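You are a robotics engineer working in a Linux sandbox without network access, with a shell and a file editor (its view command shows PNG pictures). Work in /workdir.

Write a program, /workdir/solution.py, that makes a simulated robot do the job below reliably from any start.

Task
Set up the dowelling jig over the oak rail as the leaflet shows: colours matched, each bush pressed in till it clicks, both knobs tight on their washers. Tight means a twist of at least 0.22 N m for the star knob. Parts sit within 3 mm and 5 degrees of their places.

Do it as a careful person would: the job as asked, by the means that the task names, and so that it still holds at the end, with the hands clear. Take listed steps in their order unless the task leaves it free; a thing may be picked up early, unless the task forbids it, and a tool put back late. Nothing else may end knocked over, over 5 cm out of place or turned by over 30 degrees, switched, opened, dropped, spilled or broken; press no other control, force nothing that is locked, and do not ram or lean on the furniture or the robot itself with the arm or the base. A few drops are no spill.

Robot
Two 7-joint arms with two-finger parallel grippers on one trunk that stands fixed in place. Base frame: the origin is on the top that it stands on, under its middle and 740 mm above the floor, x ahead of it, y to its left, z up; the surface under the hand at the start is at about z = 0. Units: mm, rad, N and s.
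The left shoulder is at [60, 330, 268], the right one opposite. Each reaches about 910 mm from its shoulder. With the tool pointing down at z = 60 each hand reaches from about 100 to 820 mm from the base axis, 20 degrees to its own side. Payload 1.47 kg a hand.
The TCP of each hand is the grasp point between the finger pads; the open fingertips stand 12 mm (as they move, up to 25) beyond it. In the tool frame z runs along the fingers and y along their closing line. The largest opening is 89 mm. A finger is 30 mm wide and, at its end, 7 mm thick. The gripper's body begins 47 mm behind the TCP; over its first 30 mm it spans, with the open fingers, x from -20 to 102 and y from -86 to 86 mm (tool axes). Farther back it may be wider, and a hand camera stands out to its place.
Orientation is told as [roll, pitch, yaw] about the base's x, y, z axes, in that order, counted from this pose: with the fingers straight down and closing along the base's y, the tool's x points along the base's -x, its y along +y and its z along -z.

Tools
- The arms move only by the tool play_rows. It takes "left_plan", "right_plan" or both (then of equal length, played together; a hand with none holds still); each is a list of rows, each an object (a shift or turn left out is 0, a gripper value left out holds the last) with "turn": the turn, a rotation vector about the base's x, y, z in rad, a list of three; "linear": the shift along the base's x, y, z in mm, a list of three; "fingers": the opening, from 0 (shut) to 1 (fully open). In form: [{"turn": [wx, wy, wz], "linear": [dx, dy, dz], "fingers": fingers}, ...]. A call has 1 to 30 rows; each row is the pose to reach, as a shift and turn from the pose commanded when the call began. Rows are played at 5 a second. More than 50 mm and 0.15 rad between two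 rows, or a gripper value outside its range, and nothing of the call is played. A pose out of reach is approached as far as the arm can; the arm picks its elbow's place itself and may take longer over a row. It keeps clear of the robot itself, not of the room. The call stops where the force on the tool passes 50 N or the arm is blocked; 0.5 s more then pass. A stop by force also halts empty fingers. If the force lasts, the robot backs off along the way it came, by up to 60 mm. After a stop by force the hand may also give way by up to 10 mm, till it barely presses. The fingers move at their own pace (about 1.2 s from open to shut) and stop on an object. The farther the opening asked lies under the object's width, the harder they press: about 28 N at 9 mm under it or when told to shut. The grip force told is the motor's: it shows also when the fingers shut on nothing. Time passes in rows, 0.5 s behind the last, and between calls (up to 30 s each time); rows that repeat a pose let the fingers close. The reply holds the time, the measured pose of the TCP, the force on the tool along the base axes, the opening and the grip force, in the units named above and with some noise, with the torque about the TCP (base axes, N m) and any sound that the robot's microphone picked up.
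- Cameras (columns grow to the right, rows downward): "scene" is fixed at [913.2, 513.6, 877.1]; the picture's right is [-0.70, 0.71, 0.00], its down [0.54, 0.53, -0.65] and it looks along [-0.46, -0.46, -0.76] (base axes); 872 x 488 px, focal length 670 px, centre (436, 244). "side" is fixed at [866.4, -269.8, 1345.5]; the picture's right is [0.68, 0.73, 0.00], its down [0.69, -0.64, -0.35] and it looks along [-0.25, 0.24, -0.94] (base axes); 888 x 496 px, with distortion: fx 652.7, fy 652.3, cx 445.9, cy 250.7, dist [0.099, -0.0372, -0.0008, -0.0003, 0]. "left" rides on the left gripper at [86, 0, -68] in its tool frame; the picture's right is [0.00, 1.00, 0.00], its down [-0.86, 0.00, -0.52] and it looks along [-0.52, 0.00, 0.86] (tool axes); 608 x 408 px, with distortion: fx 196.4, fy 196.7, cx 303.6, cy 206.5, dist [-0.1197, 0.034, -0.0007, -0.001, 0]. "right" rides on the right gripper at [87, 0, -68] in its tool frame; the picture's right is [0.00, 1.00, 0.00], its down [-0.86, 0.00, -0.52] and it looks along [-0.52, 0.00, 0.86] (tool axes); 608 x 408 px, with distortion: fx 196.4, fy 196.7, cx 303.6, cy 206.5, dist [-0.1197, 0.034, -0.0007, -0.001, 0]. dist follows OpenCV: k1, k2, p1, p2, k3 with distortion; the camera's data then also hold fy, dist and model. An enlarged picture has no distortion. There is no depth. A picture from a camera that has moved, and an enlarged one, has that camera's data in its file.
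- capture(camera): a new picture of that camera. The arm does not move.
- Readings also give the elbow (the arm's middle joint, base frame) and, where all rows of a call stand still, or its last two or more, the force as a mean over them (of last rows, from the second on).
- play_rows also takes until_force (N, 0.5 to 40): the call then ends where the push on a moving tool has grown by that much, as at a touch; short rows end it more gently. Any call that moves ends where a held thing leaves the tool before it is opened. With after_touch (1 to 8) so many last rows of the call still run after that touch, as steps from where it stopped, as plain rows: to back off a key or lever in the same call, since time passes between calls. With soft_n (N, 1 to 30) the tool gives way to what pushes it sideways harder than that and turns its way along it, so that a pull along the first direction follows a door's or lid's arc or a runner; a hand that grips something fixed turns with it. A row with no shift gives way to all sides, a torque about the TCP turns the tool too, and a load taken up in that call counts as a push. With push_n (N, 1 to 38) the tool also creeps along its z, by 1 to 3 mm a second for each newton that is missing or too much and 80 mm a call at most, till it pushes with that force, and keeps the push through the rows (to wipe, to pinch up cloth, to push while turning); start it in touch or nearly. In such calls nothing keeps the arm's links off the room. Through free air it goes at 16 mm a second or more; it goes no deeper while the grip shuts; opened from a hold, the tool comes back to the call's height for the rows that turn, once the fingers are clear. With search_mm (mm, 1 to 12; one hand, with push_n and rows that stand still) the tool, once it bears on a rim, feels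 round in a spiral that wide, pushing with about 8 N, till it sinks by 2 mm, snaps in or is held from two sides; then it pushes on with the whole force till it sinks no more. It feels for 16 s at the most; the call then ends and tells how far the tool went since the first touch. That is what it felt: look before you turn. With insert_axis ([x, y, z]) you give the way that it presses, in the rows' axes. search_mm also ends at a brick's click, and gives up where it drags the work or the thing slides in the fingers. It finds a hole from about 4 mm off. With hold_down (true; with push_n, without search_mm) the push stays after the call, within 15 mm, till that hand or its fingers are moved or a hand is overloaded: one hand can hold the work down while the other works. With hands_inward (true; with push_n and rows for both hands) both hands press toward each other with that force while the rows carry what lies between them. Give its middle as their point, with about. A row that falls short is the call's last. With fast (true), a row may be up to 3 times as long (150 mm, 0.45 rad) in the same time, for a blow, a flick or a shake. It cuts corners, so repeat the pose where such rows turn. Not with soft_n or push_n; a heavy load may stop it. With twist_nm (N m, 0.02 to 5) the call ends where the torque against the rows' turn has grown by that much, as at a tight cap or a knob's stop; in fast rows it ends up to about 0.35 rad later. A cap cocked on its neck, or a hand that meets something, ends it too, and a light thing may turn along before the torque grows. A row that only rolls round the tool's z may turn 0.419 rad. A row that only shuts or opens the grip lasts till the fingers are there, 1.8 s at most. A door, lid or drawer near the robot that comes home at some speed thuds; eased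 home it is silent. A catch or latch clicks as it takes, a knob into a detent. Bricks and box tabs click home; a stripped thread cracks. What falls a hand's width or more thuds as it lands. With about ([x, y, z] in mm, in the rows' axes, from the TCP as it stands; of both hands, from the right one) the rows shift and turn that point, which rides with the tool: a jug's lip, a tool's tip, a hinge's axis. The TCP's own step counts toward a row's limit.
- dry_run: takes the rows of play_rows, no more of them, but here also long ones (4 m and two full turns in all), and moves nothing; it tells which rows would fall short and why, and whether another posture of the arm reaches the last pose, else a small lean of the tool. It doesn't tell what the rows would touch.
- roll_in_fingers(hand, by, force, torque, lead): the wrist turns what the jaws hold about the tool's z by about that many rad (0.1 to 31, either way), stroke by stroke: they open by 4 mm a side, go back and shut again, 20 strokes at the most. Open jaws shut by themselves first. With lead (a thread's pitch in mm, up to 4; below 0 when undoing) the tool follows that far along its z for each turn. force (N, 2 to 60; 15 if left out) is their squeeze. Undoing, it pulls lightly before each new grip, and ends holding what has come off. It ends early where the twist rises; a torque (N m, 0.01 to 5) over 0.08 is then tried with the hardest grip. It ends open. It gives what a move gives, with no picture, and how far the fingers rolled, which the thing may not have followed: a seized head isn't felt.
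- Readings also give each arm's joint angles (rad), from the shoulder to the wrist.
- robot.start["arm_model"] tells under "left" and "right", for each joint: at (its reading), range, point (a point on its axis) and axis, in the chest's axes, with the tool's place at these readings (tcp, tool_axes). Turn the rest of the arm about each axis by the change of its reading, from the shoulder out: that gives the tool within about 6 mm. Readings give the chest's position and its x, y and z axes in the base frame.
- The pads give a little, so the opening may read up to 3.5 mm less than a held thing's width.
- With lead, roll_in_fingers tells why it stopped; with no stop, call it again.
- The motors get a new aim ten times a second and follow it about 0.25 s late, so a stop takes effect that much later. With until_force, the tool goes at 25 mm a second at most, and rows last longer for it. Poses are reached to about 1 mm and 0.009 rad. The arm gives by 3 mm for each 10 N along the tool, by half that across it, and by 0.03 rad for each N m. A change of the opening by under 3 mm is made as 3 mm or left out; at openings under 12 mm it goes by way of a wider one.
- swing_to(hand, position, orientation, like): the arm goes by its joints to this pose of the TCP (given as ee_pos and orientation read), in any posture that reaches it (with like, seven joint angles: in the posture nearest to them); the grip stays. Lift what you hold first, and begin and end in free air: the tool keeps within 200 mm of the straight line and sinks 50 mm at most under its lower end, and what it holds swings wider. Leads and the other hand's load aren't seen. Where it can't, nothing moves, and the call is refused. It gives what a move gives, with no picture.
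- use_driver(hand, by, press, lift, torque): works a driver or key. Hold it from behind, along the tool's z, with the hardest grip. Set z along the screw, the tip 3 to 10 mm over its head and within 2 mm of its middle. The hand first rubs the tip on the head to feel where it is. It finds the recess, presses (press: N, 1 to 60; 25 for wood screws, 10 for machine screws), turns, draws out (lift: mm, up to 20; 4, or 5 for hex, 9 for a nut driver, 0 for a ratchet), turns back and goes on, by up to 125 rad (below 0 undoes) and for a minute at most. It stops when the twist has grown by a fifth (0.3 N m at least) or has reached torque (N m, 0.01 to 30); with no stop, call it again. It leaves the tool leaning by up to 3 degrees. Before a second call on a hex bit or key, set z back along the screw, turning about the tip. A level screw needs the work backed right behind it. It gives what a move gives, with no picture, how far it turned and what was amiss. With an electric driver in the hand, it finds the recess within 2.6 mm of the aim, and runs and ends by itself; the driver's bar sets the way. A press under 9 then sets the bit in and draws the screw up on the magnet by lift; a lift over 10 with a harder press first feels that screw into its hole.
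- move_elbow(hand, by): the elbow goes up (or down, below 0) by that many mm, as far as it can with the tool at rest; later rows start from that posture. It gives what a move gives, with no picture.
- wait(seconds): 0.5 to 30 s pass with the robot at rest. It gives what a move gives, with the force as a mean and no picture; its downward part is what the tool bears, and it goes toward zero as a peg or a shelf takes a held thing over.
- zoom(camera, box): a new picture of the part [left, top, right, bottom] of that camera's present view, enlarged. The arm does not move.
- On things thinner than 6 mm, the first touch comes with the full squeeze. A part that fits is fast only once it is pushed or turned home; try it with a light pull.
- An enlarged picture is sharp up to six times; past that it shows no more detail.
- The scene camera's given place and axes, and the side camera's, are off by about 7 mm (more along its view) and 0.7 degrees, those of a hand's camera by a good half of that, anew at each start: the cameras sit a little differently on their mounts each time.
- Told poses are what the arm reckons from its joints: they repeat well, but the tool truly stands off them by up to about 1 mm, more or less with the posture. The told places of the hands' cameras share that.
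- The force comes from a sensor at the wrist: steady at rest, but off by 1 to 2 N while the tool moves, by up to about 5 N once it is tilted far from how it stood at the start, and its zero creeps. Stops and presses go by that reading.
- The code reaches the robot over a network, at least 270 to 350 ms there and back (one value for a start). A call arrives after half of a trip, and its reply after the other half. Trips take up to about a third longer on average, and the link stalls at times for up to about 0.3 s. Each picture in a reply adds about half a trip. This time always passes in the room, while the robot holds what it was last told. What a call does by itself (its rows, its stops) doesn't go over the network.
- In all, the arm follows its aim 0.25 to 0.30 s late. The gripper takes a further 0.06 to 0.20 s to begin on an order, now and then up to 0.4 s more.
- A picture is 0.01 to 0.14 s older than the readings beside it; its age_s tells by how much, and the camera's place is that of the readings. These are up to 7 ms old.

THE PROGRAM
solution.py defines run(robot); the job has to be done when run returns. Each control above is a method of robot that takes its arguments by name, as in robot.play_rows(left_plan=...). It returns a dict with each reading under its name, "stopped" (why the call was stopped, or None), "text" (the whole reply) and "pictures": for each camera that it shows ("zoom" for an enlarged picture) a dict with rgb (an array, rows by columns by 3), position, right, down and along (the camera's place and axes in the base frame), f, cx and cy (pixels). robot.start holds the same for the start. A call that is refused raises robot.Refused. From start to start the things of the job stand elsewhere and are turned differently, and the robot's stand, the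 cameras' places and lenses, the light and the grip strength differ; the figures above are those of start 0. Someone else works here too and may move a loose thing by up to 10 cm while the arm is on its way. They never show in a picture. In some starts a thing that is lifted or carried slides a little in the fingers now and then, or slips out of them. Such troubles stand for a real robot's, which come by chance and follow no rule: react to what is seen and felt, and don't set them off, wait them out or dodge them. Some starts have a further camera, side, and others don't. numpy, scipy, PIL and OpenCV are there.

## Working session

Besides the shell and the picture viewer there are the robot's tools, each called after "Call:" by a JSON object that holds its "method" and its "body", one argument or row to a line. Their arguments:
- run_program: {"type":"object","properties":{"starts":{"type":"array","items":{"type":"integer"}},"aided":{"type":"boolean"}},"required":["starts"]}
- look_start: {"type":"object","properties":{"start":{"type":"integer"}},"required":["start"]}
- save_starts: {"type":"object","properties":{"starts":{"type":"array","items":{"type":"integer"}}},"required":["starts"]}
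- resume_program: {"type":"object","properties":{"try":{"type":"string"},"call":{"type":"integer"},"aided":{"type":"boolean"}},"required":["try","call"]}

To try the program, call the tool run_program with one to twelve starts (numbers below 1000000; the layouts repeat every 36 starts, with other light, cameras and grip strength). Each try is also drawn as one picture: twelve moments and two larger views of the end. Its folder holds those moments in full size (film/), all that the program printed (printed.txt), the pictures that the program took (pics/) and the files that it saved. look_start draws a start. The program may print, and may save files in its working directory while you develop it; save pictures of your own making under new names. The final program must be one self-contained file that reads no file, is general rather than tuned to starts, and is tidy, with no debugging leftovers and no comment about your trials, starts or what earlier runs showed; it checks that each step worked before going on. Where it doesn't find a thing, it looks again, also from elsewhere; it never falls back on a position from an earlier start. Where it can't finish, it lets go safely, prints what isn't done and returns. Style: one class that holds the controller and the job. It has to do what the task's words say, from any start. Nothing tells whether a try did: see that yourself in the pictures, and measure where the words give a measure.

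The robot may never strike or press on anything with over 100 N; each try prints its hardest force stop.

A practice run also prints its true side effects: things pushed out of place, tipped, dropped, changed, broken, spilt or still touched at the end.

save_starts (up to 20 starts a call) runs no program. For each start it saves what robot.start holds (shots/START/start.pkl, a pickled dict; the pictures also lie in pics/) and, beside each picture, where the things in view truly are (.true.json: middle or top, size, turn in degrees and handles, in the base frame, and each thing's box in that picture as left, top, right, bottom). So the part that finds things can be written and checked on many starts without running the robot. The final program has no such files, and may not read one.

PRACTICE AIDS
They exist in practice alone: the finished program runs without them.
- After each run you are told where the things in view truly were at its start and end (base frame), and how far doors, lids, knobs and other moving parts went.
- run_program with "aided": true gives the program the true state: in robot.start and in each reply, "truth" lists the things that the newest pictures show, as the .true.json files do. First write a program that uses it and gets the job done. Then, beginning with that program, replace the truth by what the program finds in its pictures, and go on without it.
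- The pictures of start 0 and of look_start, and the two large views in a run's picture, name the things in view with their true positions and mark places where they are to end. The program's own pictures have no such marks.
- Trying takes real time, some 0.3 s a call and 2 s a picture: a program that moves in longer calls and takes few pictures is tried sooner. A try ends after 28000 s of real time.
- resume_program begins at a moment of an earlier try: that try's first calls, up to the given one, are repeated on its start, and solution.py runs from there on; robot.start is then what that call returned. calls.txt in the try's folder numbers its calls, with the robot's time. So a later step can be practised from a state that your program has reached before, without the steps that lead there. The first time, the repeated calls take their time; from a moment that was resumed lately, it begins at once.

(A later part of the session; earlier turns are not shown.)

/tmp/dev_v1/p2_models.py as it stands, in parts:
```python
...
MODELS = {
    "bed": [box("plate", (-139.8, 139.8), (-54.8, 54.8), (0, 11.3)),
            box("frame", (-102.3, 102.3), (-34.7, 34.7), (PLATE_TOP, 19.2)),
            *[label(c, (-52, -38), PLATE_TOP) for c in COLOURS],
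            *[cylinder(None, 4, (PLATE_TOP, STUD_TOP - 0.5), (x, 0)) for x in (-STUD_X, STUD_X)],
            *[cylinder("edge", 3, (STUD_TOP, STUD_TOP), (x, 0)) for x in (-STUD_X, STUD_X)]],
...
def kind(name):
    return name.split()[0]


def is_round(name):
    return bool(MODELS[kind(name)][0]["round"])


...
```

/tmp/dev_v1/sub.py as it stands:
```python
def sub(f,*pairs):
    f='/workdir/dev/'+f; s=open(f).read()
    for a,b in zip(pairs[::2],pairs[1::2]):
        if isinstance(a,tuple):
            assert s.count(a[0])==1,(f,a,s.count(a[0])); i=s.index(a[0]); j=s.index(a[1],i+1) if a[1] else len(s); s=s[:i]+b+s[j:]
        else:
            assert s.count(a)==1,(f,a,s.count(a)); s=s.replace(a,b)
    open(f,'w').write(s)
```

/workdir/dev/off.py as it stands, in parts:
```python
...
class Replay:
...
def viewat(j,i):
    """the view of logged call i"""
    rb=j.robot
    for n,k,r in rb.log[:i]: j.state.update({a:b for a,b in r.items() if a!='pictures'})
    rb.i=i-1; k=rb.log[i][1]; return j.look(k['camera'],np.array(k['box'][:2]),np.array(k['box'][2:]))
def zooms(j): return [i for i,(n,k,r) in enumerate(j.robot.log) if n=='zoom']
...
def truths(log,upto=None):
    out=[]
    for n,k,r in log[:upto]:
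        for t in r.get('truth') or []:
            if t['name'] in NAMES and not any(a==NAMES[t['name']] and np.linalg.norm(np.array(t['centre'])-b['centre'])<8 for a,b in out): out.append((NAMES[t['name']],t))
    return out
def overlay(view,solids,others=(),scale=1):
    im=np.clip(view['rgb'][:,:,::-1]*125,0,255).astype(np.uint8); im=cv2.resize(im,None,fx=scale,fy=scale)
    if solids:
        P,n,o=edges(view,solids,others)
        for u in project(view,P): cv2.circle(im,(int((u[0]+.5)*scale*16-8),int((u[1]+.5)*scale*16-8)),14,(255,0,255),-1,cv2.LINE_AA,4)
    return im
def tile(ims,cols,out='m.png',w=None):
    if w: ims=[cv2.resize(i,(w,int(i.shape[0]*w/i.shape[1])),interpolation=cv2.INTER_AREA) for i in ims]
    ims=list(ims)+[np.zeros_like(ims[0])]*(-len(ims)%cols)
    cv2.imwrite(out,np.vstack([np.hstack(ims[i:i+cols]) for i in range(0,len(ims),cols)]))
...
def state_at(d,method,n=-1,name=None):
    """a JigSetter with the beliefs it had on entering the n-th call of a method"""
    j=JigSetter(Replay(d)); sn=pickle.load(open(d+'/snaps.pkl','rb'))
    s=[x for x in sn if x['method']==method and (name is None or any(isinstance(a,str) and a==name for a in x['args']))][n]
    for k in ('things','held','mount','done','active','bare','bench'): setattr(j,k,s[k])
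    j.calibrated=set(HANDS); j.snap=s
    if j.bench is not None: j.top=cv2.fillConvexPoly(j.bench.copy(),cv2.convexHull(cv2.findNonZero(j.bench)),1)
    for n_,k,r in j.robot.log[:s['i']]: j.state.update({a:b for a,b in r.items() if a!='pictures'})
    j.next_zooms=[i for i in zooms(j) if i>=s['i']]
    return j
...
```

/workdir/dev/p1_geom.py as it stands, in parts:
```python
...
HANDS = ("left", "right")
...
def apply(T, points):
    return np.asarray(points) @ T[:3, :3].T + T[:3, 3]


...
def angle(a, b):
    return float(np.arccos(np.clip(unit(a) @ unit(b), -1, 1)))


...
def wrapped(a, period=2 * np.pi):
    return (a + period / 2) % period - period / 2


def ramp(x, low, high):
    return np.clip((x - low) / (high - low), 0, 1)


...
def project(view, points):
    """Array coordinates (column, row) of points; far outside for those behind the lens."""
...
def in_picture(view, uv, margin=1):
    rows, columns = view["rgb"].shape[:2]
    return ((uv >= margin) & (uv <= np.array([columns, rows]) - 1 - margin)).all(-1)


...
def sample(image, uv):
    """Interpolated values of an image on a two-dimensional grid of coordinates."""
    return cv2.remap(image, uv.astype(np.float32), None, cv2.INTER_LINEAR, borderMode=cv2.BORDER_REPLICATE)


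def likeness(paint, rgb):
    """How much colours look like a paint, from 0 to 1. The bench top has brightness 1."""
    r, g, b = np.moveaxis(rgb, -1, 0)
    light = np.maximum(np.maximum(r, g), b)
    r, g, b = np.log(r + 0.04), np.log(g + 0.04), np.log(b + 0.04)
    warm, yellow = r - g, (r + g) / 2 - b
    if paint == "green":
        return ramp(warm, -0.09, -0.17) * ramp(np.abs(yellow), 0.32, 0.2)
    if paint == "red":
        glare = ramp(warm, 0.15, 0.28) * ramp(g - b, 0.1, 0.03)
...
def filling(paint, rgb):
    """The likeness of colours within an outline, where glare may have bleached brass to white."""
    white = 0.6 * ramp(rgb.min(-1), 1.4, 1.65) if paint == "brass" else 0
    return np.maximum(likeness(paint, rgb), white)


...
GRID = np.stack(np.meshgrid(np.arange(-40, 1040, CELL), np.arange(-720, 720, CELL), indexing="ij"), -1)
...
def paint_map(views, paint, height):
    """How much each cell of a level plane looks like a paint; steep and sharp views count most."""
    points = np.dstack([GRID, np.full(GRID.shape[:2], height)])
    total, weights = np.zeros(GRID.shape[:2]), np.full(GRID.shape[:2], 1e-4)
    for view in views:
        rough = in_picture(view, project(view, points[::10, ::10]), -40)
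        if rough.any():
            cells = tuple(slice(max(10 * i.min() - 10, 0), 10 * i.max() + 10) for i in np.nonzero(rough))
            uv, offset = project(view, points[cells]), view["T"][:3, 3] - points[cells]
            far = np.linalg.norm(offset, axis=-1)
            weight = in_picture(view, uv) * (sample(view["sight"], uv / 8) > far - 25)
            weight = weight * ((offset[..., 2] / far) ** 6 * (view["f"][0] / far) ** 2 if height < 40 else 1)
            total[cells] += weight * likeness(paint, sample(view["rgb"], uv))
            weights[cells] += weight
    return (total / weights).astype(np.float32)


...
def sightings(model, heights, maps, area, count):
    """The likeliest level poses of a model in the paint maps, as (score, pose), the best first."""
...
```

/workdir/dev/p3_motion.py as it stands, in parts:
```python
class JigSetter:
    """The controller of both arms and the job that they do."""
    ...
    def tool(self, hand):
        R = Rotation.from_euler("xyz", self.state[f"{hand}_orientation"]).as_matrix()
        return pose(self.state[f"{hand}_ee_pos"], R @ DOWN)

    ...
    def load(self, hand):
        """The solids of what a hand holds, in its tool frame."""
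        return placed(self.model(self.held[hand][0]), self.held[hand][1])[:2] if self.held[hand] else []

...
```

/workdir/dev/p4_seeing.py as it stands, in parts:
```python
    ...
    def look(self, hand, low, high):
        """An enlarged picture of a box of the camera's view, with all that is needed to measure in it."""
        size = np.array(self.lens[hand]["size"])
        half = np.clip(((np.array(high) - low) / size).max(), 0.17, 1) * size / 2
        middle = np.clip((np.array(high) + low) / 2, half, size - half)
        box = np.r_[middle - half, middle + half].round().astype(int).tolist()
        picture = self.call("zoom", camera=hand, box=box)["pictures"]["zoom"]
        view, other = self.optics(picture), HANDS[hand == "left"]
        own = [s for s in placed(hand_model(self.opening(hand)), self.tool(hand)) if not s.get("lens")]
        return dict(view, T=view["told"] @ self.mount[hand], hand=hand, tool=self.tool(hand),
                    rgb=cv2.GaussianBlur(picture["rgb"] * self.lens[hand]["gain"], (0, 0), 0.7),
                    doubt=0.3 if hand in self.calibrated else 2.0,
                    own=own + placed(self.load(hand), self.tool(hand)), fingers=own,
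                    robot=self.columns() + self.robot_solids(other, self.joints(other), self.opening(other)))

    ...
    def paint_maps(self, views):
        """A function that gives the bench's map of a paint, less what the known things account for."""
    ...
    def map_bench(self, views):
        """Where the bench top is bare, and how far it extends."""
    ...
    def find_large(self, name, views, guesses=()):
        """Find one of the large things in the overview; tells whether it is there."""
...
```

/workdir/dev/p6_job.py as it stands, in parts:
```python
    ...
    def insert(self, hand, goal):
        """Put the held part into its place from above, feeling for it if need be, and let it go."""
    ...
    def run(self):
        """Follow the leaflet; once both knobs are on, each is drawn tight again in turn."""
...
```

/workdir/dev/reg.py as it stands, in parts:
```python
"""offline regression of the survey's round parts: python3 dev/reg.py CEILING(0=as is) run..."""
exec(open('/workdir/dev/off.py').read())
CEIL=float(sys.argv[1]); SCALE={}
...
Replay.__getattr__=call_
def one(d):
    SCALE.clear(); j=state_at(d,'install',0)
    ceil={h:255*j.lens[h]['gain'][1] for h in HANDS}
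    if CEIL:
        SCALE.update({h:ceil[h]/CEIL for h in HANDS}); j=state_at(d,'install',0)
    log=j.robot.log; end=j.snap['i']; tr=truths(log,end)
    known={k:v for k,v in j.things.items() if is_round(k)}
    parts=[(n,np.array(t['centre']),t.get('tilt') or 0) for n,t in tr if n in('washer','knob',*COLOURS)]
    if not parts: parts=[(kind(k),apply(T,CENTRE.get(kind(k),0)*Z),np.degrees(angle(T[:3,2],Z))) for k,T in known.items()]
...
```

```bash
cd /workdir && cp -r dev dev_v2_backup && python3 - <<'E'
import sys; sys.path.insert(0,'dev')
from sub import sub
sub('p1_geom.py','''def likeness(paint, rgb):
''','''def developed(raw, gain):
    """A picture's colours in terms of the bench top's. What is blown out counts as glare, whatever the exposure."""
    blown = ramp(raw[..., :2].min(-1, keepdims=True).astype(np.float32), 228, 250)
    return cv2.GaussianBlur(raw * gain * (1 + blown * max(1.95 / (255 * float(gain[1])) - 1, 0)), (0, 0), 0.7)


def likeness(paint, rgb):
''')
sub('p4_seeing.py','''rgb=cv2.GaussianBlur(picture["rgb"] * self.lens[hand]["gain"], (0, 0), 0.7),''','''rgb=developed(picture["rgb"], self.lens[hand]["gain"]),''')
E
R=$(cat /tmp/R); (python3 dev/reg.py 0 $R > /tmp/n0.txt &  python3 dev/reg.py 1.45 $R > /tmp/n145.txt; wait); paste -d'|' <(cut -c1-75 /tmp/n0.txt) <(cut -d' ' -f3- /tmp/n145.txt | cut -c1-80)
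```

```text
021_40 2.06/1.95 w0.90 w0.94|w0.91 w0.94
021_43 1.72/1.82 w0.76 w0.94|w0.74 w0.94
021_44 2.04/1.75 w0.91 w0.96|w0.92 w0.96
021_45 1.95/1.88 w0.89 w0.97|w0.88 w0.97
021_46 2.09/1.75 w0.81 w0.90|w2nd 0.81 w0.90
021_53 2.11/1.89 w0.89 w0.84|w0.83 w0.84
021_54 2.04/2.04 w0.93 w0.94|w0.89 w0.95
021_57 2.04/2.02 w0.93 w0.95|w0.92 w0.95
022_37 1.99/1.72 w0.92 wMISSED 0.97|w0.91 wMISSED 0.97
022_38 1.68/1.85 w0.88 w0.91|w0.91 w0.91
022_47 1.75/1.78 w0.88 w0.86|w0.89 w0.86
022_50 1.99/1.81 w0.90 w0.89|w0.93 w0.92
022_55 2.18/1.80 w0.82 w0.93|w0.83 w0.93
022_58 2.09/2.11 w0.94 w0.98|w0.84 w0.98
022_60 1.82/1.76 w0.89 w0.92|w0.85 w0.92
022_89 1.99/2.04 w0.88 w0.70 BAD(washer e9 t-5)|w0.90 wMISSED 0.83
028_27 2.01/2.12 w0.93 w0.93|w0.92 wMISSED 0.93
028_28 1.81/2.07 w0.92 w0.94|w0.89 w0.94
028_30 1.89/2.01 w0.81 w0.90|w0.85 w0.90
028_48 1.92/1.98 w0.94 w0.94|w0.94 wMISSED 0.95
031_34 2.16/2.06 w0.95 w0.91|w0.96 wMISSED 0.91
031_70 2.20/1.70 w0.85 w0.90|w0.85 wMISSED 0.90
035_109 1.80/1.78 w0.94 w0.96|w0.93 wMISSED 0.97
035_115 1.96/1.80 w0.86 w0.94|w0.86 w0.87
035_116 2.18/1.60 wMISSED 0.89 wMISSED 0.96|wMISSED 0.87 wMISSED 0.96 knob 2nd 
035_117 2.20/1.98 w0.92 w0.96|w0.90 w0.96
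035_120 2.12/1.86 w0.93 w0.94|w0.94 w0.95
035_122 2.24/2.32 w0.93 w0.93|w0.86 w0.91
035_126 1.73/1.92 w0.88 w0.88|w0.84 w0.88
035_138 1.95/1.93 w0.93 w0.87|w0.94 w0.89
```

```bash
cd /workdir && cat > /tmp/c.py <<'E'
import sys; sys.argv=['x',sys.argv[1]]+sys.argv[2:]
src=open('/workdir/dev/reg.py').read().split('def one(d)')[0]; exec(src)
def pm(views,paint,height,power,use_fill,down):
    points = np.dstack([GRID, np.full(GRID.shape[:2], height)])
    total, weights = np.zeros(GRID.shape[:2]), np.full(GRID.shape[:2], 1e-4)
    for view in views:
        rough = in_picture(view, project(view, points[::10, ::10]), -40)
        if rough.any():
            cells = tuple(slice(max(10 * i.min() - 10, 0), 10 * i.max() + 10) for i in np.nonzero(rough))
            uv, offset = project(view, points[cells]), view["T"][:3, 3] - points[cells]
            far = np.linalg.norm(offset, axis=-1)
            weight = in_picture(view, uv) * (sample(view["sight"], uv / 8) > far - 25)
            weight = weight * ((offset[..., 2] / far) ** power * (view["f"][0] / far) ** 2 if height < 40 else 1)
            rgb=sample(view["rgb"], uv)
            weight = weight*(1-down*ramp(rgb[...,:2].min(-1),1.6,1.8))
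            total[cells] += weight * (filling if use_fill else likeness)(paint, rgb)
            weights[cells] += weight
    return (total / weights).astype(np.float32)
for d in sys.argv[2:]:
    SCALE.clear(); j=state_at(d,'install',0)
    ceil={h:255*j.lens[h]['gain'][1] for h in HANDS}
    if CEIL:
        SCALE.update({h:ceil[h]/CEIL for h in HANDS}); j=state_at(d,'install',0)
    log=j.robot.log; end=j.snap['i']; tr=truths(log,end)
    parts=[np.array(t['centre']) for n,t in tr if n in('washer','yellow')] or [T[:3,3] for k,T in j.things.items() if kind(k) in('washer','yellow')]
    j.things={k:v for k,v in j.things.items() if not is_round(k)}
    zs=[i for i in zooms(j) if i<end]
    size=lambda i:(log[i][1]['box'][2]-log[i][1]['box'][0])/j.lens[log[i][1]['camera']]['size'][0]
    wide=[i for i in zs[:24] if abs(size(i)-.5)<.01]; wide=[i for i in wide if i<min([q for q in zs if q not in wide])]
    views=[dict(viewat(j,i),doubt=.8) for i in wide]; s=d[5:].replace('_start','_')
    for var in ((6,0,0),(6,1,0),(6,1,.9),(6,0,.9),(0,0,0),(2,1,.8)):
        paint_map=lambda v,p,h:pm(v,p,h,*var)
        seen=sightings(MODELS['washer'],(4,16,28),j.paint_maps(views),j.bench,8)
        near=lambda T,c:np.linalg.norm((T[:3,3]-c)[:2])<16
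        good=min(max([sc for sc,T in seen if near(T,c)],default=0) for c in parts)
        false=max([sc for sc,T in seen if not any(near(T,c) for c in parts)],default=0)
        s+='  %3.0f/%2.0f%s'%(100*good,100*false,' ' if good>false else '!')
    print(s,flush=True)
E
R=$(cat /tmp/R); (python3 /tmp/c.py 0 $R > /tmp/n0.txt &  python3 /tmp/c.py 1.45 $R > /tmp/n145.txt; wait); paste -d'|' <(cut -c1-85 /tmp/n0.txt) <(cut -d' ' -f2- /tmp/n145.txt | cut -c1-80)
```

```text
021_40   81/18    81/18    81/17    81/17    74/32    73/18 |  99/41    99/41    99/39    99/34    96/33    97/40 
021_43   89/26    89/29    87/29    87/26    89/26    87/29 |  92/28    92/45    85/52    85/28    92/29    86/50 
021_44   68/30    69/32    69/32    68/24    67/29    68/32 |  68/31    73/48    72/51    68/31    68/28    72/50 
021_45   66/ 0    68/23    34/23    34/ 0    66/13    51/23 |  27/ 0    64/47    69/49    37/ 0    40/15    69/49 
021_46   54/17    55/49    55/47    54/17    59/26    58/40 |  49/61!   67/61    67/68!   63/68!   45/61!   66/66!
021_53   89/17    89/36    87/34    87/17    81/15    82/33 |  93/26    93/44    92/45    92/24    84/28    84/45 
021_54   72/26    73/46    73/48    72/24    68/29    70/44 |  72/35    76/46    76/57    72/34    66/24    74/55 
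021_57   70/40    74/40    74/36    70/36    67/35    71/34 |  71/30    76/48    75/52    71/30    67/30    70/52 
022_37    0/ 0!   57/20    56/19     0/ 0!   16/15    57/17 |   0/17!   60/38    60/33     0/17!   16/26!   58/32 
022_38   98/24    98/24    98/24    98/24    96/24    97/24 |  98/35    98/35    98/28    98/24    96/28    97/28 
022_47   73/14    73/22    60/15    60/ 0    73/17    64/13 |  92/23    92/43    91/40    91/12    88/19    85/40 
022_50   75/19    75/47    75/49    75/17    75/22    75/47 |  75/44    75/47    75/53    75/40    75/39    75/51 
022_55   96/37    96/38    94/32    94/31    83/28    88/27 |  97/16    97/43    94/43    94/14    89/19    88/42 
022_58   67/38    68/38    68/32    67/32    68/35    68/32 |  67/55    72/54    72/51    68/51    68/48    72/50 
022_60   75/32    80/32    80/22    75/22    74/26    79/21 |  75/38    80/44    79/45    75/33    74/30    78/44 
022_89   90/22    90/39    87/37    87/22    86/23    85/34 |   0/24!   60/44    60/46     0/20!    0/26!   60/46 
028_27   97/35    97/35    94/28    94/28    93/34    93/29 |  20/46!   63/46    63/52    25/25    29/40!   63/51 
028_28   96/22    96/22    95/20    95/20    92/21    92/20 |  79/19    82/48    81/47    79/18    78/22    82/46 
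028_30   75/26    75/44    76/49    76/26    80/36    79/42 |  75/55    80/55    82/56    77/53    78/51    86/58 
028_48   98/20    98/20    98/19    98/19    94/18    96/18 |   0/15!   61/43    70/40    26/15    22/21    75/37 
031_34   81/32    81/32    78/32    78/32    77/32    75/31 |   0/52!   61/52    60/62!    0/62!    0/52!   61/60 
031_70   86/42    86/43    85/43    85/42    85/38    85/39 |   0/18!   61/44    61/43    13/14!   19/23!   64/43 
035_109   25/13    54/16    54/15    25/13    26/18    58/15 |   0/27!   60/47    61/45     0/26!    0/22!   64/45 
035_115   90/19    90/22    89/19    89/19    89/18    89/18 |  93/20    93/37    87/35    87/20    92/18    88/34 
035_116    0/12!   60/37    61/25     0/12!    0/16!   64/26 |   0/12!   60/49    61/51     0/12!    0/16!   64/51 
035_117   63/16    63/30    63/29    63/15    62/21    61/29 |  66/26    80/48    76/49    66/15    67/30    72/48 
035_120   91/23    91/22    91/23    91/23    82/32    87/23 |  99/ 0    99/39    98/42    98/12    91/18    94/42 
035_122   75/22    75/47    75/46    75/21    77/21    76/43 |  75/27    75/45    75/54    75/27    77/27    76/49 
035_126   71/15    74/48    68/50    67/15    59/19    62/48 |  74/22    78/60    77/56    74/19    60/19    75/60 
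035_138   90/17    90/49    90/49    90/17    84/32    87/41 |  94/23    97/45    96/48    96/21    78/36    92/42 
```

```bash
cd /workdir && python3 - <<'E'
import sys; sys.path.insert(0,'dev')
from sub import sub
sub('p1_geom.py','total[cells] += weight * likeness(paint, sample(view["rgb"], uv))','total[cells] += weight * filling(paint, sample(view["rgb"], uv))',
 '"""The likeness of colours within an outline, where glare may have bleached brass to white."""','"""The likeness of colours that are taken to lie on a thing, where glare may have bleached brass to white."""')
E
cat dev/rec.py
```

```text
# ---- development recorder ----
import pickle as _pickle, time as _time, traceback as _tb
np.set_printoptions(precision=2, suppress=True, linewidth=200)
_out = open('out.txt', 'w', buffering=1)
_N = {'grey jig bed':'bed','oak rail':'rail','guide bar':'bar','thick washer':'washer','red drill bush':'red','yellow drill bush':'yellow','blue drill bush':'blue','star knob':'knob','dowelling jig leaflet':'leaflet','bush board':'board','guide bar board':'tray'}
_C = {'bed':33,'board':11,'tray':8.5,'leaflet':133,'knob':-8.1,'red':-5.5,'yellow':-5.5,'blue':-5.5}
class _Rec:
    def __init__(self, robot):
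        self._r = robot; self.Refused = robot.Refused; self.start = robot.start; self.log = [('start', {}, self._strip(robot.start))]; self.snaps = []; self.truth = []
    @staticmethod
    def _strip(r):
        r = dict(r); r['pictures'] = {k: {a: b for a, b in p.items() if a != 'rgb'} for k, p in r.get('pictures', {}).items()}
        return r
    def __getattr__(self, name):
        def call(**k):
            try:
                r = getattr(self._r, name)(**k)
            except self.Refused as e:
                self.log.append((name, k, {'refused': str(e)})); self.say('refused'); raise
            self.log.append((name, k, self._strip(r)))
            if r.get('pictures') and r.get('truth'): self.truth = r['truth']
            extra = [l for l in r['text'].splitlines() if not l.startswith(('left_', 'right_', 'chest', 'time_s', 'truth')) and 'joints allow' not in l and 'went since' not in l]
            h = k.get('hand') or ('left' if 'left_plan' in k else 'right')
            if name != 'zoom' and 'twist_nm' not in k and (r.get('stopped') or name == 'roll_in_fingers' or r.get('heard') or 'search_mm' in k) and not ('until_force' in k and 'asked' in str(r.get('stopped')) and not r.get('heard')):
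                self.say('   .', name, np.array(r[h + '_ee_pos']), 'F', np.array(r[h + '_force']), 'Tz', r[h + '_wrist_torque'][2], 'o', r[h + '_opening'], ' / '.join(extra)[:130])
            if len(self.log) % 25 == 0: self.save()
            return r
        return call
    def say(self, *a):
        t = next((r['time_s'] for n, k, r in self.log[::-1] if 'time_s' in r), 0)
        print('%d %.0fs' % (len(self.log) - 1, t), *a, file=_out)
    def save(self):
        _pickle.dump(self.log, open('log.pkl', 'wb')); _pickle.dump(self.snaps, open('snaps.pkl', 'wb'))
def _err(rec, name, T):
    c = apply(T, _C.get(kind(name), 0) * Z)
    t = min((t for t in rec.truth if _N.get(t['name']) == kind(name)), key=lambda t: np.linalg.norm(np.array(t['centre']) - c), default=None)
    s = '%s t%.0f' % (T[:3, 3].round(1), np.degrees(angle(T[:3, 2], Z)))
    return s if t is None else s + ' err%s t%.0f' % ((c - t['centre']).round(1), t.get('tilt') or 0)
_last = {}
def _wrap(method):
    inner = getattr(JigSetter, method)
    def outer(self, *a, **k):
        rec, t0, i0 = self.robot, _time.process_time(), len(self.robot.log)
        rec.snaps.append(dict(method=method, i=i0, args=a, things=dict(self.things), held=dict(self.held), done=list(self.done), mount=dict(self.mount), active=self.active, bare=self.bare, bench=self.bench))
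        snap = rec.snaps[-1]; _last['best'] = 0
        try: r = inner(self, *a, **k)
        except Exception as e:
            if getattr(e, 'told', 0) == 0: rec.say('!!', method, e if isinstance(e, RuntimeError) else 'BUG ' + ' | '.join(_tb.format_exc().splitlines()[-5:])); e.told = 1
            raise
        if method == 'survey': rec.say('survey', ' '.join('%s(%.0f,%.0f,%.0f t%.0f)' % (n, *T[:3, 3], np.degrees(angle(T[:3, 2], Z))) for n, T in self.things.items()))
        elif method == 'plan' and 'shift' in r: rec.say('PLAN PUSH', a[0], r['hand'], r['tool'][:3, 3], r['shift'])
        elif method == 'plan': rec.say('PLAN', a[0], r['hand'], 'home' if r['final'] else (r['goal'][:3, 3].round(), round(np.degrees(angle(r['goal'][:3, 2], Z)))), 'c%.1f' % r['cost'], inverse(r['grip'])[:3, 3].round(1), r['gap'], 'tilts %.0f %.0f' % tuple(np.degrees(np.arcsin((r[n] @ r['grip'])[2, 0])) for n in ('part', 'goal')), 'cpu %.1f' % (_time.process_time() - t0))
        elif method == 'glance': T, T0 = _last['T'], snap['things'][a[1]]; rec.say(' glance', a[1], 's%.2f' % _last['score'], 'd', (T[:3, 3] - T0[:3, 3]).round(1), (turn_vector(T[:3, :3] @ T0[:3, :3].T) * 1e3).round(), '' if r else 'FAILED')
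        elif method == 'measure_held': G, G0 = self.held[a[0]][1], snap['held'][a[0]][1]; rec.say(' held s%.2f' % _last['best'], G[:3, 3].round(1), 'd', (G[:3, 3] - G0[:3, 3]).round(1), (turn_vector(G[:3, :3] @ G0[:3, :3].T) * 1e3).round(), 'o', self.opening(a[0]), 'Fz', self.force(a[0])[2])
        elif method == 'examine': rec.say(' examine', a[0], 's%.2f' % _last['best'], _err(rec, a[0], self.things[a[0]]), 'rel', a[0] == 'bed' or (inverse(self.things['bed'] @ home(a[0])) @ self.things[a[0]])[:3, 3].round(1))
        elif method == 'lower': rec.say(' lower %.1f' % r, 'F', self.force(a[0]))
        elif method == 'wind':
            if r or len(rec.log) - i0 > 3: rec.say(' wind', r, self.tool(a[0])[:3, 3], 'calls', len(rec.log) - i0, [(x[2][a[0] + '_wrist_torque'][2]) for x in rec.log[i0 + 1:-1]], rec.log[-2][2][a[0] + '_force'])
        elif method == 'route':
            if len(r) > 1: rec.say(' route', len(r))
        elif method != 'travel': rec.say(method, *[x for x in a if isinstance(x, str)], '' if r is None else r if np.isscalar(r) else '..')
        return r
    setattr(JigSetter, method, outer)
for _m in ('survey plan glance measure_held examine lower route travel insert press pick install tighten lay_aside put_down wind back_off').split():
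    if hasattr(JigSetter, _m): _wrap(_m)
_fit = fit
def fit(*a, **k):
    r = _fit(*a, **k); _last.update(score=r[1], T=r[0], best=max(r[1], _last.get('best', 0))); return r
_inner_run = run
def run(robot):
    rec = _Rec(robot)
    import builtins
    globals()['print'] = lambda *a, **k: builtins.print(*a, **k) if k else (builtins.print(*a), rec.say('PRINT', *a))
    try:
        _inner_run(rec)
    except Exception:
        rec.say(_tb.format_exc()); print('CRASH', _tb.format_exc().splitlines()[-1])
    finally:
        rec.save(); rec.say('END cpu %.0f' % _time.process_time())
```

```bash
cd /workdir && cat dev/p6_job.py
```

```text
    # ------------------------------------------------------------ handling

    def lower(self, hand, target, force, **options):
        """Go down to a pose till something bears the hand up; returns how far above the pose that is."""
        self.slide(hand, target, 4, until_force=force, **options)
        return float(self.tool(hand)[2, 3] - target[2, 3])

    def lift(self, hand):
        self.slide(hand, self.over(self.tool(hand)), 8)

    def reach_round(self, hand, name, target):
        """Bring the open fingers down round a part."""
        self.slide(hand, self.over(target, HOVER / 2), until_force=10)
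        if self.lower(hand, target, 6) > 3.5:
            raise RuntimeError(f"the fingers meet something over the {name}")

    def check_load(self, hand):
        """Make sure that a hand still holds its part, and measure how."""
        name = self.held[hand][0]
        if self.opening(hand) < 3:
            raise RuntimeError(f"the {name} has left the fingers")
        if not self.measure_held(hand):
            raise RuntimeError(f"the {name} isn't seen in the fingers")

    def pick(self, name, move):
        """Take a part and lift it; tells whether it still lay where the move was planned for."""
        hand, grip, before = move["hand"], move["grip"], self.things[name]
        self.set_fingers(hand, move["width"] + move["gap"])
        self.travel(hand, move["posture"], self.over(move["part"] @ grip))
        if not self.glance(hand, name, (4, 4, 1.2, 0.03, 0.03, 0.1)):
            return False
        target = self.things[name] @ inverse(before) @ move["part"] @ grip
        self.reach_round(hand, name, target)
        self.set_fingers(hand, 0)
        if not -5 < self.opening(hand) - move["width"] < 5:
            self.set_fingers(hand, move["width"] + move["gap"])
            raise RuntimeError(f"the fingers didn't close on the {name} as planned")
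        del self.things[name]
        self.held[hand] = name, inverse(self.tool(hand)) @ target @ inverse(grip)
        self.lift(hand)
        self.check_load(hand)
        return True

    def push(self, name, move):
        """Push a part along the bench with the shut fingers."""
        hand, tool = move["hand"], move["tool"]
        self.set_fingers(hand, 50)
        self.travel(hand, move["posture"], self.over(tool))
        if self.glance(hand, name, (4, 4, 1.2, 0.03, 0.03, 0.1)):
            self.set_fingers(hand, 0)
            self.reach_round(hand, name, tool)
            if self.force(hand)[2] > 1.5:
                self.slide(hand, shifted(self.tool(hand), 3.5 * Z))
            start, way = self.tool(hand), unit(move["shift"])
            self.slide(hand, shifted(start, move["shift"]), 3, until_force=8)
            share = (self.tool(hand) - start)[:3, 3] @ way / np.linalg.norm(move["shift"])
            self.things[name], self.pushed[name] = between(self.things[name], move["goal"], share), way
            self.slide(hand, shifted(self.tool(hand), -4 * way))
            self.lift(hand)
            self.set_fingers(hand, 50)

    def carry(self, hand, goals):
        """Bring the held part over the handiest of the goals and return that one, or None."""
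        (name, in_hand), width = self.held[hand], self.opening(hand)
        tools = goals @ inverse(in_hand)
        Q, cost = self.arm_cost(hand, name, tools, self.hand_cost(name, tools, (width, width + 7), 3), width,
                                self.held[hand])
        if not np.isfinite(cost).any():
            return None
        self.travel(hand, Q[cost.argmin()], self.over(tools[cost.argmin()]))
        return goals[cost.argmin()]

    def release(self, hand):
        name, T = self.held[hand][0], self.tool(hand) @ self.held[hand][1]
        self.set_fingers(hand, self.opening(hand) + 8)
        self.things[name], self.held[hand] = T, None
        self.lift(hand)

    def put_down(self, hand, goal):
        """Set the held part down on the bench under it, till it just rests."""
        target = goal @ inverse(self.held[hand][1])
        self.slide(hand, shifted(target, 20 * Z), until_force=8)
        self.lower(hand, shifted(target, -8 * Z), 3)
        self.release(hand)

    def lay_aside(self, hand):
        """Put the held part down on some free spot: upright if the grip allows it, else as it is held."""
        name, in_hand = self.held[hand]
        solids = hand_model(self.opening(hand))[:8] + self.load(hand)
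        for R in (np.eye(3), DOWN @ in_hand[:3, :3]):
            goals = self.resting_places(name, [R])
            if len(goals) and not np.array_equal(R, np.eye(3)):
                goals[:, 2, 3] += 2 - lowest(solids, goals[0] @ inverse(in_hand))
            goal = self.carry(hand, goals)
            if goal is not None:
                return self.put_down(hand, goal)
        raise RuntimeError(f"there is no room to put the {name} down")

    def step_aside(self, hand, way):
        """Move a long part to one side, so that it doesn't hide what lies under it."""
        targets = np.array([shifted(self.tool(hand), side * way) for side in (-80, 80, -55, 55, 0)])
        Q, reached = self.solve(hand, targets, np.tile(self.joints(hand), (len(targets), 1)))
        room = self.room(hand, Q, self.obstacles(hand), *self.swept_points(self.opening(hand), self.held[hand]))
        self.slide(hand, targets[np.argmax(reached & (room > -8))], 20)

    def feel_in(self, hand, target, near):
        """Lower the held part, and feel round for its way on for as long as it sinks; returns the height left."""
        height, before = self.lower(hand, shifted(target, -2 * Z), 6, soft_n=1.5) - 2, np.inf
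        while near < height < before - 1.2:
            self.play(hand, [{}, {}], push_n=8, search_mm=4, insert_axis=[0, 0, -1])
            height, before = self.tool(hand)[2, 3] - target[2, 3], height
        return height

    def insert(self, hand, goal):
        """Put the held part into its place from above, feeling for it if need be, and let it go."""
        name, over = self.held[hand][0], self.tool(hand)
        entry, put_in = ENTRY[kind(name)], PUT_IN[kind(name)]
        spin = inverse(self.things["bed"])[:3, :3] @ goal[:3, :3]
        if not is_round(name):
            self.step_aside(hand, goal[:3, 1])
        if not self.glance(hand, "bed", (3, 3, 0.6, 0.002, 0.002, 0.02)):
            raise RuntimeError("the bed isn't where it was")
        if not is_round(name):
            self.slide(hand, over, 20)
        seat = self.things["bed"] @ pose(home(name)[:3, 3], spin)
        self.check_load(hand)
        for _ in range(3):
            self.slide(hand, shifted(seat, (entry + 15) * Z) @ inverse(self.held[hand][1]), 6, until_force=10)
            self.check_load(hand)
            target = seat @ inverse(self.held[hand][1])
            self.slide(hand, shifted(target, (entry + 3) * Z), 6, until_force=10)
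            if self.feel_in(hand, target, put_in) < put_in + 1:
                return self.release(hand)
            self.slide(hand, shifted(self.tool(hand), 15 * Z), 6)
        raise RuntimeError(f"the {name} doesn't go into its place")

    def press(self, name):
        """Push a bush with the shut finger tips, harder and harder; tells whether it has clicked."""
        tools = spun(pose(self.things[name][:3, 3] + (6 + finger_tip(0)) * Z, DOWN), 24)
        free = self.hand_cost(name, tools, (0,), 2)
        options = [(*self.arm_cost(hand, name, tools, free + (hand != self.active), 0), hand) for hand in HANDS]
        Q, cost, hand = min(options, key=lambda option: option[1].min())
        if not np.isfinite(cost.min()):
            raise RuntimeError(f"no hand gets over the {name} bush")
        target, before = tools[cost.argmin()], self.things[name]
        self.set_fingers(hand, 50)
        self.travel(hand, Q[cost.argmin()], self.over(target))
        if not self.glance(hand, name, (3, 3, 1, 0.03, 0.03, 0.1)):
            raise RuntimeError(f"the {name} bush isn't where it was")
        target = shifted(target, self.things[name][:3, 3] - before[:3, 3])
        self.set_fingers(hand, 0)
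        self.slide(hand, shifted(target, 8 * Z), until_force=10)
        if abs(self.lower(hand, shifted(target, -6 * Z), 3) - 6) > 4:
            raise RuntimeError(f"the {name} bush isn't felt where it is seen")
        clicks = self.clicks
        for force in (18, 28, 38, 43, 47):
            if self.clicks == clicks:
                ease = ARM_GIVE / 2 * self.force(hand) * (1, 1, 0)
                if force <= 38:
                    self.play(hand, [{"linear": ease.tolist()}] * 4, push_n=force)
                else:
                    deeper = ARM_GIVE * (force - self.force(hand)[2])
                    self.play(hand, [{"linear": (ease - deeper * Z).tolist()}] * 4)
        self.slide(hand, self.over(target), 8)
        self.set_fingers(hand, 50)
        return self.clicks > 0

    def roll(self, hand, by, step, sink=0.0, **options):
        """Turn the upright tool clockwise about its axis, by at most `step` a row."""
        count = int(np.ceil(abs(by) / step))
        self.play(hand, [{"turn": [0, 0, -by * s], "linear": [0, 0, -sink * s]}
                         for s in np.arange(1, count + 1) / count], **options)

    def wind(self, hand, stroke):
        """Grip a knob, turn it by one stroke and let go; tells whether it then holds against the twist."""
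        zero, tight = self.twist(hand), False
        self.set_fingers(hand, 0)
        gripped = -5 < self.opening(hand) - KNOB_FLATS < 7
        if gripped:
            self.roll(hand, stroke, 0.11, THREAD_PITCH * stroke / (2 * np.pi), twist_nm=TIGHTENING)
            for _ in range(8 if self.state["stopped"] else 0):
                self.play(hand, [{"turn": [0, 0, -0.012]}] * 2)
                tight = self.twist(hand) - zero > TIGHTENING
                if tight:
                    break
        strained = np.linalg.norm(self.force(hand)) > 18
        self.set_fingers(hand, KNOB_CLEAR)
        if not gripped or (strained and not tight):
            raise RuntimeError("the fingers aren't on the knob's middle")
        return tight

    def screw(self, name, by):
        """Screw a knob down stroke by stroke, by so much at the most; tells whether it has come tight."""
        hand, posture, start, stroke = self.strokes(name)
        before, tight, turned = self.things[name], False, 0.0
        self.set_fingers(hand, KNOB_CLEAR)
        self.travel(hand, posture, self.over(start))
        if not self.glance(hand, name, (3, 3, 1, 0.02, 0.02, 0.1)):
            raise RuntimeError(f"the {name} isn't where it was")
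        self.reach_round(hand, name, shifted(start, self.things[name][:3, 3] - before[:3, 3]))
        while by > 0.2 and not tight:
            if turned > 0.1:
                self.roll(hand, -turned, 0.14)
            tight = self.wind(hand, min(stroke, by))
            turned = stroke / 2 + wrapped(heading(start[:3, 0]) - heading(self.tool(hand)[:3, 0]) - stroke / 2)
            by -= max(turned, 0.2)
        self.things[name][2, 3] = home(name)[2, 3]
        self.lift(hand)
        return tight

    def tighten(self, name):
        """Draw a knob tight. Alone it would lever the bar up, so the first one stops just short of its washer."""
        if any(kind(other) == "knob" for other in self.done):
            if not self.screw(name, 60):
                raise RuntimeError(f"the {name} turns and doesn't come tight")
        else:
            gap = self.things[name][2, 3] - home(name)[2, 3]
            self.screw(name, 2 * np.pi * ((THREAD_RUN if gap > 4.5 else gap) - 0.6) / THREAD_PITCH)

    # ----------------------------------------------------------------- job

    def holder(self, name):
        return next((hand for hand in HANDS if self.held[hand] and self.held[hand][0] == name), None)

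    def bring(self, name):
        """Move a part one step on toward its place: into it, or to where it can be gripped better."""
        goals, final = self.homes(name), True
        if not self.holder(name):
            move = self.plan(name)
            if "shift" in move:
                self.push(name, move)
            if "shift" in move or not self.pick(name, move):
                return self.examine(name)
            if not move["final"]:
                goals, final = move["goal"][None], False
        hand = self.holder(name)
        goal = self.carry(hand, goals)
        if goal is None:
            self.lay_aside(hand)
        elif final:
            self.insert(hand, goal)
        else:
            self.check_load(hand)
            self.put_down(hand, goal)
        self.examine(name)
        if final and not self.in_place(name, self.things[name]):
            self.examine("bed")

    def claim(self, name):
        """Of two parts that are alike, give a name to the one that is in the named place, or to any that is known."""
        for twin in [other for other in self.things if other != name and kind(other) == kind(name)]:
            if name in self.missing() or self.in_place(name, self.things[twin]):
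                swap = {name: twin, twin: name}
                self.things = {swap.get(other, other): T for other, T in self.things.items()}
        if name in self.missing():
            raise RuntimeError(f"the {name} isn't found")

    def install(self, name):
        """Get a part into its place and make it fast; one that is there already is tried once more."""
        if name in self.done:
            self.done.remove(name)
            self.things[name] = self.things["bed"] @ home(name)
        self.claim(name)
        if name in self.things and self.over_home(name):
            self.examine(name)
        for moves in itertools.count():
            self.claim(name)
            if name in self.things and self.in_place(name, self.things[name]):
                break
            if moves == 8:
                raise RuntimeError(f"the {name} doesn't come to its place")
            self.bring(name)
        if name in COLOURS and not (self.press(name) or self.press(name)):
            self.faults.append(f"the {name} bush wasn't heard to click")
        if kind(name) == "knob":
            self.tighten(name)
        if name in COLOURS or kind(name) == "knob":
            self.examine(name)
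            off = apply(inverse(self.things["bed"] @ home(name)), self.things[name][:3, 3])
            if off[2] > 3 or not self.in_place(name, self.things[name]):
                raise RuntimeError(f"the {name} doesn't sit right")
        del self.things[name]
        self.done.append(name)

    def back_off(self):
        """Get the hands clear of the bench, and note where a part may lie that has left them."""
        for hand in HANDS:
            if self.held[hand]:
                self.set_fingers(hand, 0)
            if self.held[hand] and self.opening(hand) < 3:
                (name, in_hand), self.held[hand] = self.held[hand], None
                T = self.tool(hand) @ in_hand
                fall = min(T[2, 3], *(trace(s, T[:3, 3], -Z[None], 6)[0] for s in self.scene()))
                self.things[name] = shifted(T, -max(fall - 6, 0) * Z)
            if self.tool(hand)[2, 3] < 200:
                self.lift(hand)

    def unload(self):
        """Get the hands clear, and lay aside what they still hold if that can be done."""
        self.back_off()
        for hand in HANDS:
            try:
                if self.held[hand]:
                    self.lay_aside(hand)
            except RuntimeError as setback:
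                print(f"Setback: {setback}.")
                self.back_off()

    def persist(self, name):
        """Install a part; after a setback get clear, find everything anew and go on. Tells whether it worked."""
        self.clicks, self.shunned = 0, []
        for attempt in range(7):
            try:
                if attempt or not self.things:
                    self.unload()
                    self.survey()
                self.install(name)
                return True
            except Exception as setback:
                print(f"Setback: {setback}.")
                self.shunned.append(self.aim)
        return False

    def withdraw(self):
        """Put down what is still held and take the hands clear."""
        for hand in sorted(HANDS, key=lambda hand: hand != self.active):
            try:
                self.unload()
                self.park(hand)
            except Exception as setback:
                print(f"Setback: {setback}.")

    def run(self):
        """Follow the leaflet; once both knobs are on, each is drawn tight again in turn."""
        steps = [*PARTS, "knob 1", "knob 2"]
        while steps and self.persist(steps[0]):
            steps.pop(0)
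        self.withdraw()
        self.faults += [f"the {name} isn't fixed in its place" for name in PARTS if name in steps]
        print("Not done: " + "; ".join(self.faults) + "." if self.faults else "The jig is set up.")
```

```bash
cd /workdir && cat > dev/reg2.py <<'E'
"""offline regression of close looks under other exposures/casts: python3 dev/reg2.py 'ceil[,r,b[,blur,noise]] ...' run..."""
exec(open('/workdir/dev/off.py').read())
VARS=[tuple(map(float,v.split(','))) for v in sys.argv[1].split()]; SCALE={}; EXTRA=[0,0]; RNG=np.random.default_rng(0)
_w=withrgb
def withrgb(r,hand=None):
    r=_w(r)
    for c,p in r['pictures'].items():
        s=SCALE.get(hand or c)
        if s is not None:
            im=p['rgb'].astype(np.float32); k=p['f']/196 if c=='zoom' else 1
            if EXTRA[0]: im=cv2.GaussianBlur(im,(0,0),EXTRA[0])
            if EXTRA[1]: im+=RNG.normal(0,EXTRA[1],im.shape).astype(np.float32)
            p['rgb']=np.clip(im*s,0,255).astype(np.uint8)
    return r
def call_(s,name):
    def call(**k):
        s.i+=1; n,kk,r=s.log[s.i]; assert n==name,(n,name)
        return withrgb(r,k.get('camera'))
    return call
Replay.__getattr__=call_
best=[0]; _fit=fit
def fit(*a,**k):
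    r=_fit(*a,**k); best[0]=max(best[0],r[1]); return r
def restore(j,s):
    for k in ('things','held','mount','done','active','bare','bench'): setattr(j,k,type(s[k])(s[k]) if isinstance(s[k],(dict,list)) else s[k])
    for n_,k,r in j.robot.log[:s['i']]: j.state.update({a:b for a,b in r.items() if a!='pictures'})
    j.robot.i=s['i']-1; j.unseen={}
def vant(self,point,far,count,hands=HANDS):
    for i in [i for i in zooms(self) if i>self.robot.i][:count]:
        for n,k,r in self.robot.log[self.robot.i:i]: self.state.update({a:b for a,b in r.items() if a!='pictures'})
        self.robot.i=i-1; yield self.robot.log[i][1]['camera']
JigSetter.vantages=vant
def one(d,var):
    SCALE.clear(); EXTRA[:]=0,0; j=state_at(d,'install',0)
    if var[0]:
        SCALE.update({h:np.float32(255*j.lens[h]['gain'][1]/var[0]*np.array([var[1],1,var[2]] if len(var)>1 else 1)) for h in HANDS}); EXTRA[:]=var[3:5] if len(var)>3 else (0,0); j=state_at(d,'install',0)
    out={}; log=j.robot.log; end=j.snap['i']; zs=[i for i in zooms(j) if i<end]
    size=lambda i:(log[i][1]['box'][2]-log[i][1]['box'][0])/j.lens[log[i][1]['camera']]['size'][0]
    wide=[i for i in zs[:24] if abs(size(i)-.5)<.01]; wide=[i for i in wide if i<min([q for q in zs if q not in wide])]
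    views=[dict(viewat(j,i),doubt=.8) for i in wide]; j.things={}; j.map_bench(views)
    for name in ('leaflet','bed','board','rail','bar','tray'):
        best[0]=0; j.find_large(name,views); out['large',name,0]=(j.things.get(name),best[0])
    del views
    for s in pickle.load(open(d+'/snaps.pkl','rb')):
        if s['method'] in('glance','measure_held','examine') and s['i']<len(log)-6:
            restore(j,s); best[0]=0; a=s['args']
            name={'glance':lambda:a[1],'examine':lambda:a[0],'measure_held':lambda:s['held'][a[0]][0]}[s['method']]()
            try: ok=getattr(j,s['method'])(*a) is not False
            except RuntimeError: ok=False
            out[s['method'][:6],name,s['i']]=((j.tool(a[0])@j.held[a[0]][1] if s['method']=='measure_held' else j.things[name]) if ok else None,best[0])
    return out
for d in sys.argv[2:]:
    base=one(d,(0,)); line=d[5:].replace('_start','_')+' low: '+' '.join('%s %s@%d %.2f'%(*k,v[1]) for k,v in base.items() if v[1]<(.4 if k[0]=='large' else .62))
    print(line,flush=True)
    for var in VARS:
        got=one(d,var); bad=[]
        for k,(T0,s0) in base.items():
            T,s=got[k]
            if T0 is None: continue
            if T is None: bad.append('%s %s@%d LOST %.2f>%.2f'%(*k,s0,s)); continue
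            e=np.linalg.norm((T-T0)[:3,3]); t=np.degrees(angle(T[:3,2],T0[:3,2])); t=abs(wrapped(t,180)) if kind(k[1]) in('washer','rail') else t
            if e>(4 if k[0]=='large' else 1.5) or t>6 or s<min(s0-.15,.6): bad.append('%s %s@%d e%.1f t%.0f %.2f>%.2f'%(*k,e,t,s0,s))
        print('  ',var,'n',len(base),'; '.join(bad),flush=True)
E
(time python3 dev/reg2.py '1.45 1.3 2.9' runs/035_start{116,126,109} > /tmp/n0.txt 2>&1 &  python3 dev/reg2.py '1.45 1.3 2.9' runs/035_start{115,120,138} > /tmp/n145.txt 2>&1; wait); cat /tmp/n0.txt /tmp/n145.txt | cut -c1-700
```

```text
035_116 low: measur yellow@173 0.52
   (1.45,) n 55 
   (1.3,) n 55 large board@0 e0.5 t0 0.84>0.41; large rail@0 e2.5 t6 0.80>0.52; examin rail@85 LOST 0.97>0.28
   (2.9,) n 55 
035_126 low: measur yellow@182 0.54 examin knob 2@399 0.22
   (1.45,) n 88 examin rail@88 e2.2 t0 0.96>0.58; measur knob 2@392 e12.1 t9 0.70>0.94
   (1.3,) n 88 large rail@0 LOST 0.94>0.10; glance rail@70 e1.9 t0 0.99>0.22; measur rail@80 e0.6 t0 0.95>0.52; measur rail@82 e0.2 t0 0.97>0.55; examin rail@88 LOST 0.96>0.24
   (2.9,) n 88 
035_109 low: measur blue@211 0.61 measur blue@213 0.50 glance knob 1@416 0.61
   (1.45,) n 91 examin rail@88 e1.7 t0 0.98>0.56
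   (1.3,) n 91 large leaflet@0 e0.5 t0 0.64>0.43; large board@0 e29.8 t0 0.84>0.44; large rail@0 e1.6 t4 0.87>0.36; measur rail@76 e1.3 t0 0.95>0.54; measur rail@81 e1.4 t1 0.95>0.56; measur rail@83 e0.6 t1 0.98>0.37; examin rail@88 LOST 0.98>0.23
   (2.9,) n 91 
035_115 low: glance blue@212 0.56
   (1.45,) n 84 
   (1.3,) n 84 large rail@0 e2.4 t6 0.80>0.70
   (2.9,) n 84 
035_120 low: measur yellow@158 0.52 measur yellow@163 0.59
   (1.45,) n 80 large leaflet@0 e1.9 t0 0.71>0.42
   (1.3,) n 80 large leaflet@0 e2.4 t0 0.71>0.29
   (2.9,) n 80 
035_138 low: measur yellow@201 0.56
   (1.45,) n 89 examin rail@90 LOST 0.99>0.32
   (1.3,) n 89 large rail@0 e255.3 t9 0.88>0.50; examin rail@90 LOST 0.99>0.19
   (2.9,) n 89 
real	5m29.874s
user	5m12.751s
sys	0m5.847s
```

```bash
cd /workdir && cat > /tmp/d.py <<'E'
import sys; sys.argv=['x','0']
exec(open('/workdir/dev/reg2.py').read().split('def one(d,var)')[0])
ims=[]
for d,i,c in (('runs/035_start138',90,1.45),('runs/035_start126',88,1.3),('runs/035_start109',88,1.3)):
    SCALE.clear(); j=state_at(d,'install',0)
    SCALE.update({h:np.float32(255*j.lens[h]['gain'][1]/c) for h in HANDS}); j=state_at(d,'install',0)
    s=[s for s in pickle.load(open(d+'/snaps.pkl','rb')) if s['i']==i and s['method']=='examine'][0]; restore(j,s)
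    for z in [z for z in zooms(j) if z>=i][:2]:
        v=viewat(j,z); T=j.things['rail']
        col=sample(v['rgb'],project(v,apply(T,np.array([[[x,0,12.] for x in(-60,0,60)]]))))[0]; l=np.log(col+.04)
        print(col.round(2).tolist(),'warm',l[:,0]-l[:,1],'yel',(l[:,0]+l[:,1])/2-l[:,2])
        ims.append(np.vstack([overlay(v,[]),cv2.cvtColor((filling('wood',v['rgb'])*255).astype(np.uint8),cv2.COLOR_GRAY2BGR)]))
tile(ims,6,w=280)
E
python3 /tmp/d.py
```

```text
[[1.7200000286102295, 1.6200000047683716, 1.1799999475479126], [1.9500000476837158, 1.9500000476837158, 1.440000057220459], [1.940000057220459, 1.9199999570846558, 1.399999976158142]] warm [ 0.06 -0.    0.01] yel [0.33 0.29 0.31]
[[1.909999966621399, 1.8600000143051147, 1.3300000429153442], [1.7699999809265137, 1.6799999475479126, 1.2100000381469727], [1.4600000381469727, 1.2899999618530273, 0.9300000071525574]] warm [0.02 0.05 0.12] yel [0.34 0.34 0.38]
[[1.3899999856948853, 1.309999942779541, 0.9599999785423279], [1.4500000476837158, 1.3700000047683716, 1.0099999904632568], [1.8899999856948853, 1.940000057220459, 1.440000057220459]] warm [ 0.06  0.05 -0.03] yel [0.33 0.32 0.27]
[[1.8899999856948853, 1.9500000476837158, 1.4900000095367432], [1.8899999856948853, 1.9500000476837158, 1.5199999809265137], [1.8899999856948853, 1.9500000476837158, 1.590000033378601]] warm [-0.03 -0.03 -0.03] yel [0.25 0.23 0.18]
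[[1.7599999904632568, 1.8200000524520874, 1.3300000429153442], [1.5499999523162842, 1.5499999523162842, 1.1399999856948853], [1.5499999523162842, 1.5499999523162842, 1.1399999856948853]] warm [-0.03  0.    0.  ] yel [0.29 0.3  0.3 ]
[[1.840000033378601, 1.9500000476837158, 1.5499999523162842], [1.840000033378601, 1.9500000476837158, 1.5399999618530273], [1.840000033378601, 1.9500000476837158, 1.5399999618530273]] warm [-0.06 -0.06 -0.06] yel [0.2 0.2 0.2]
```

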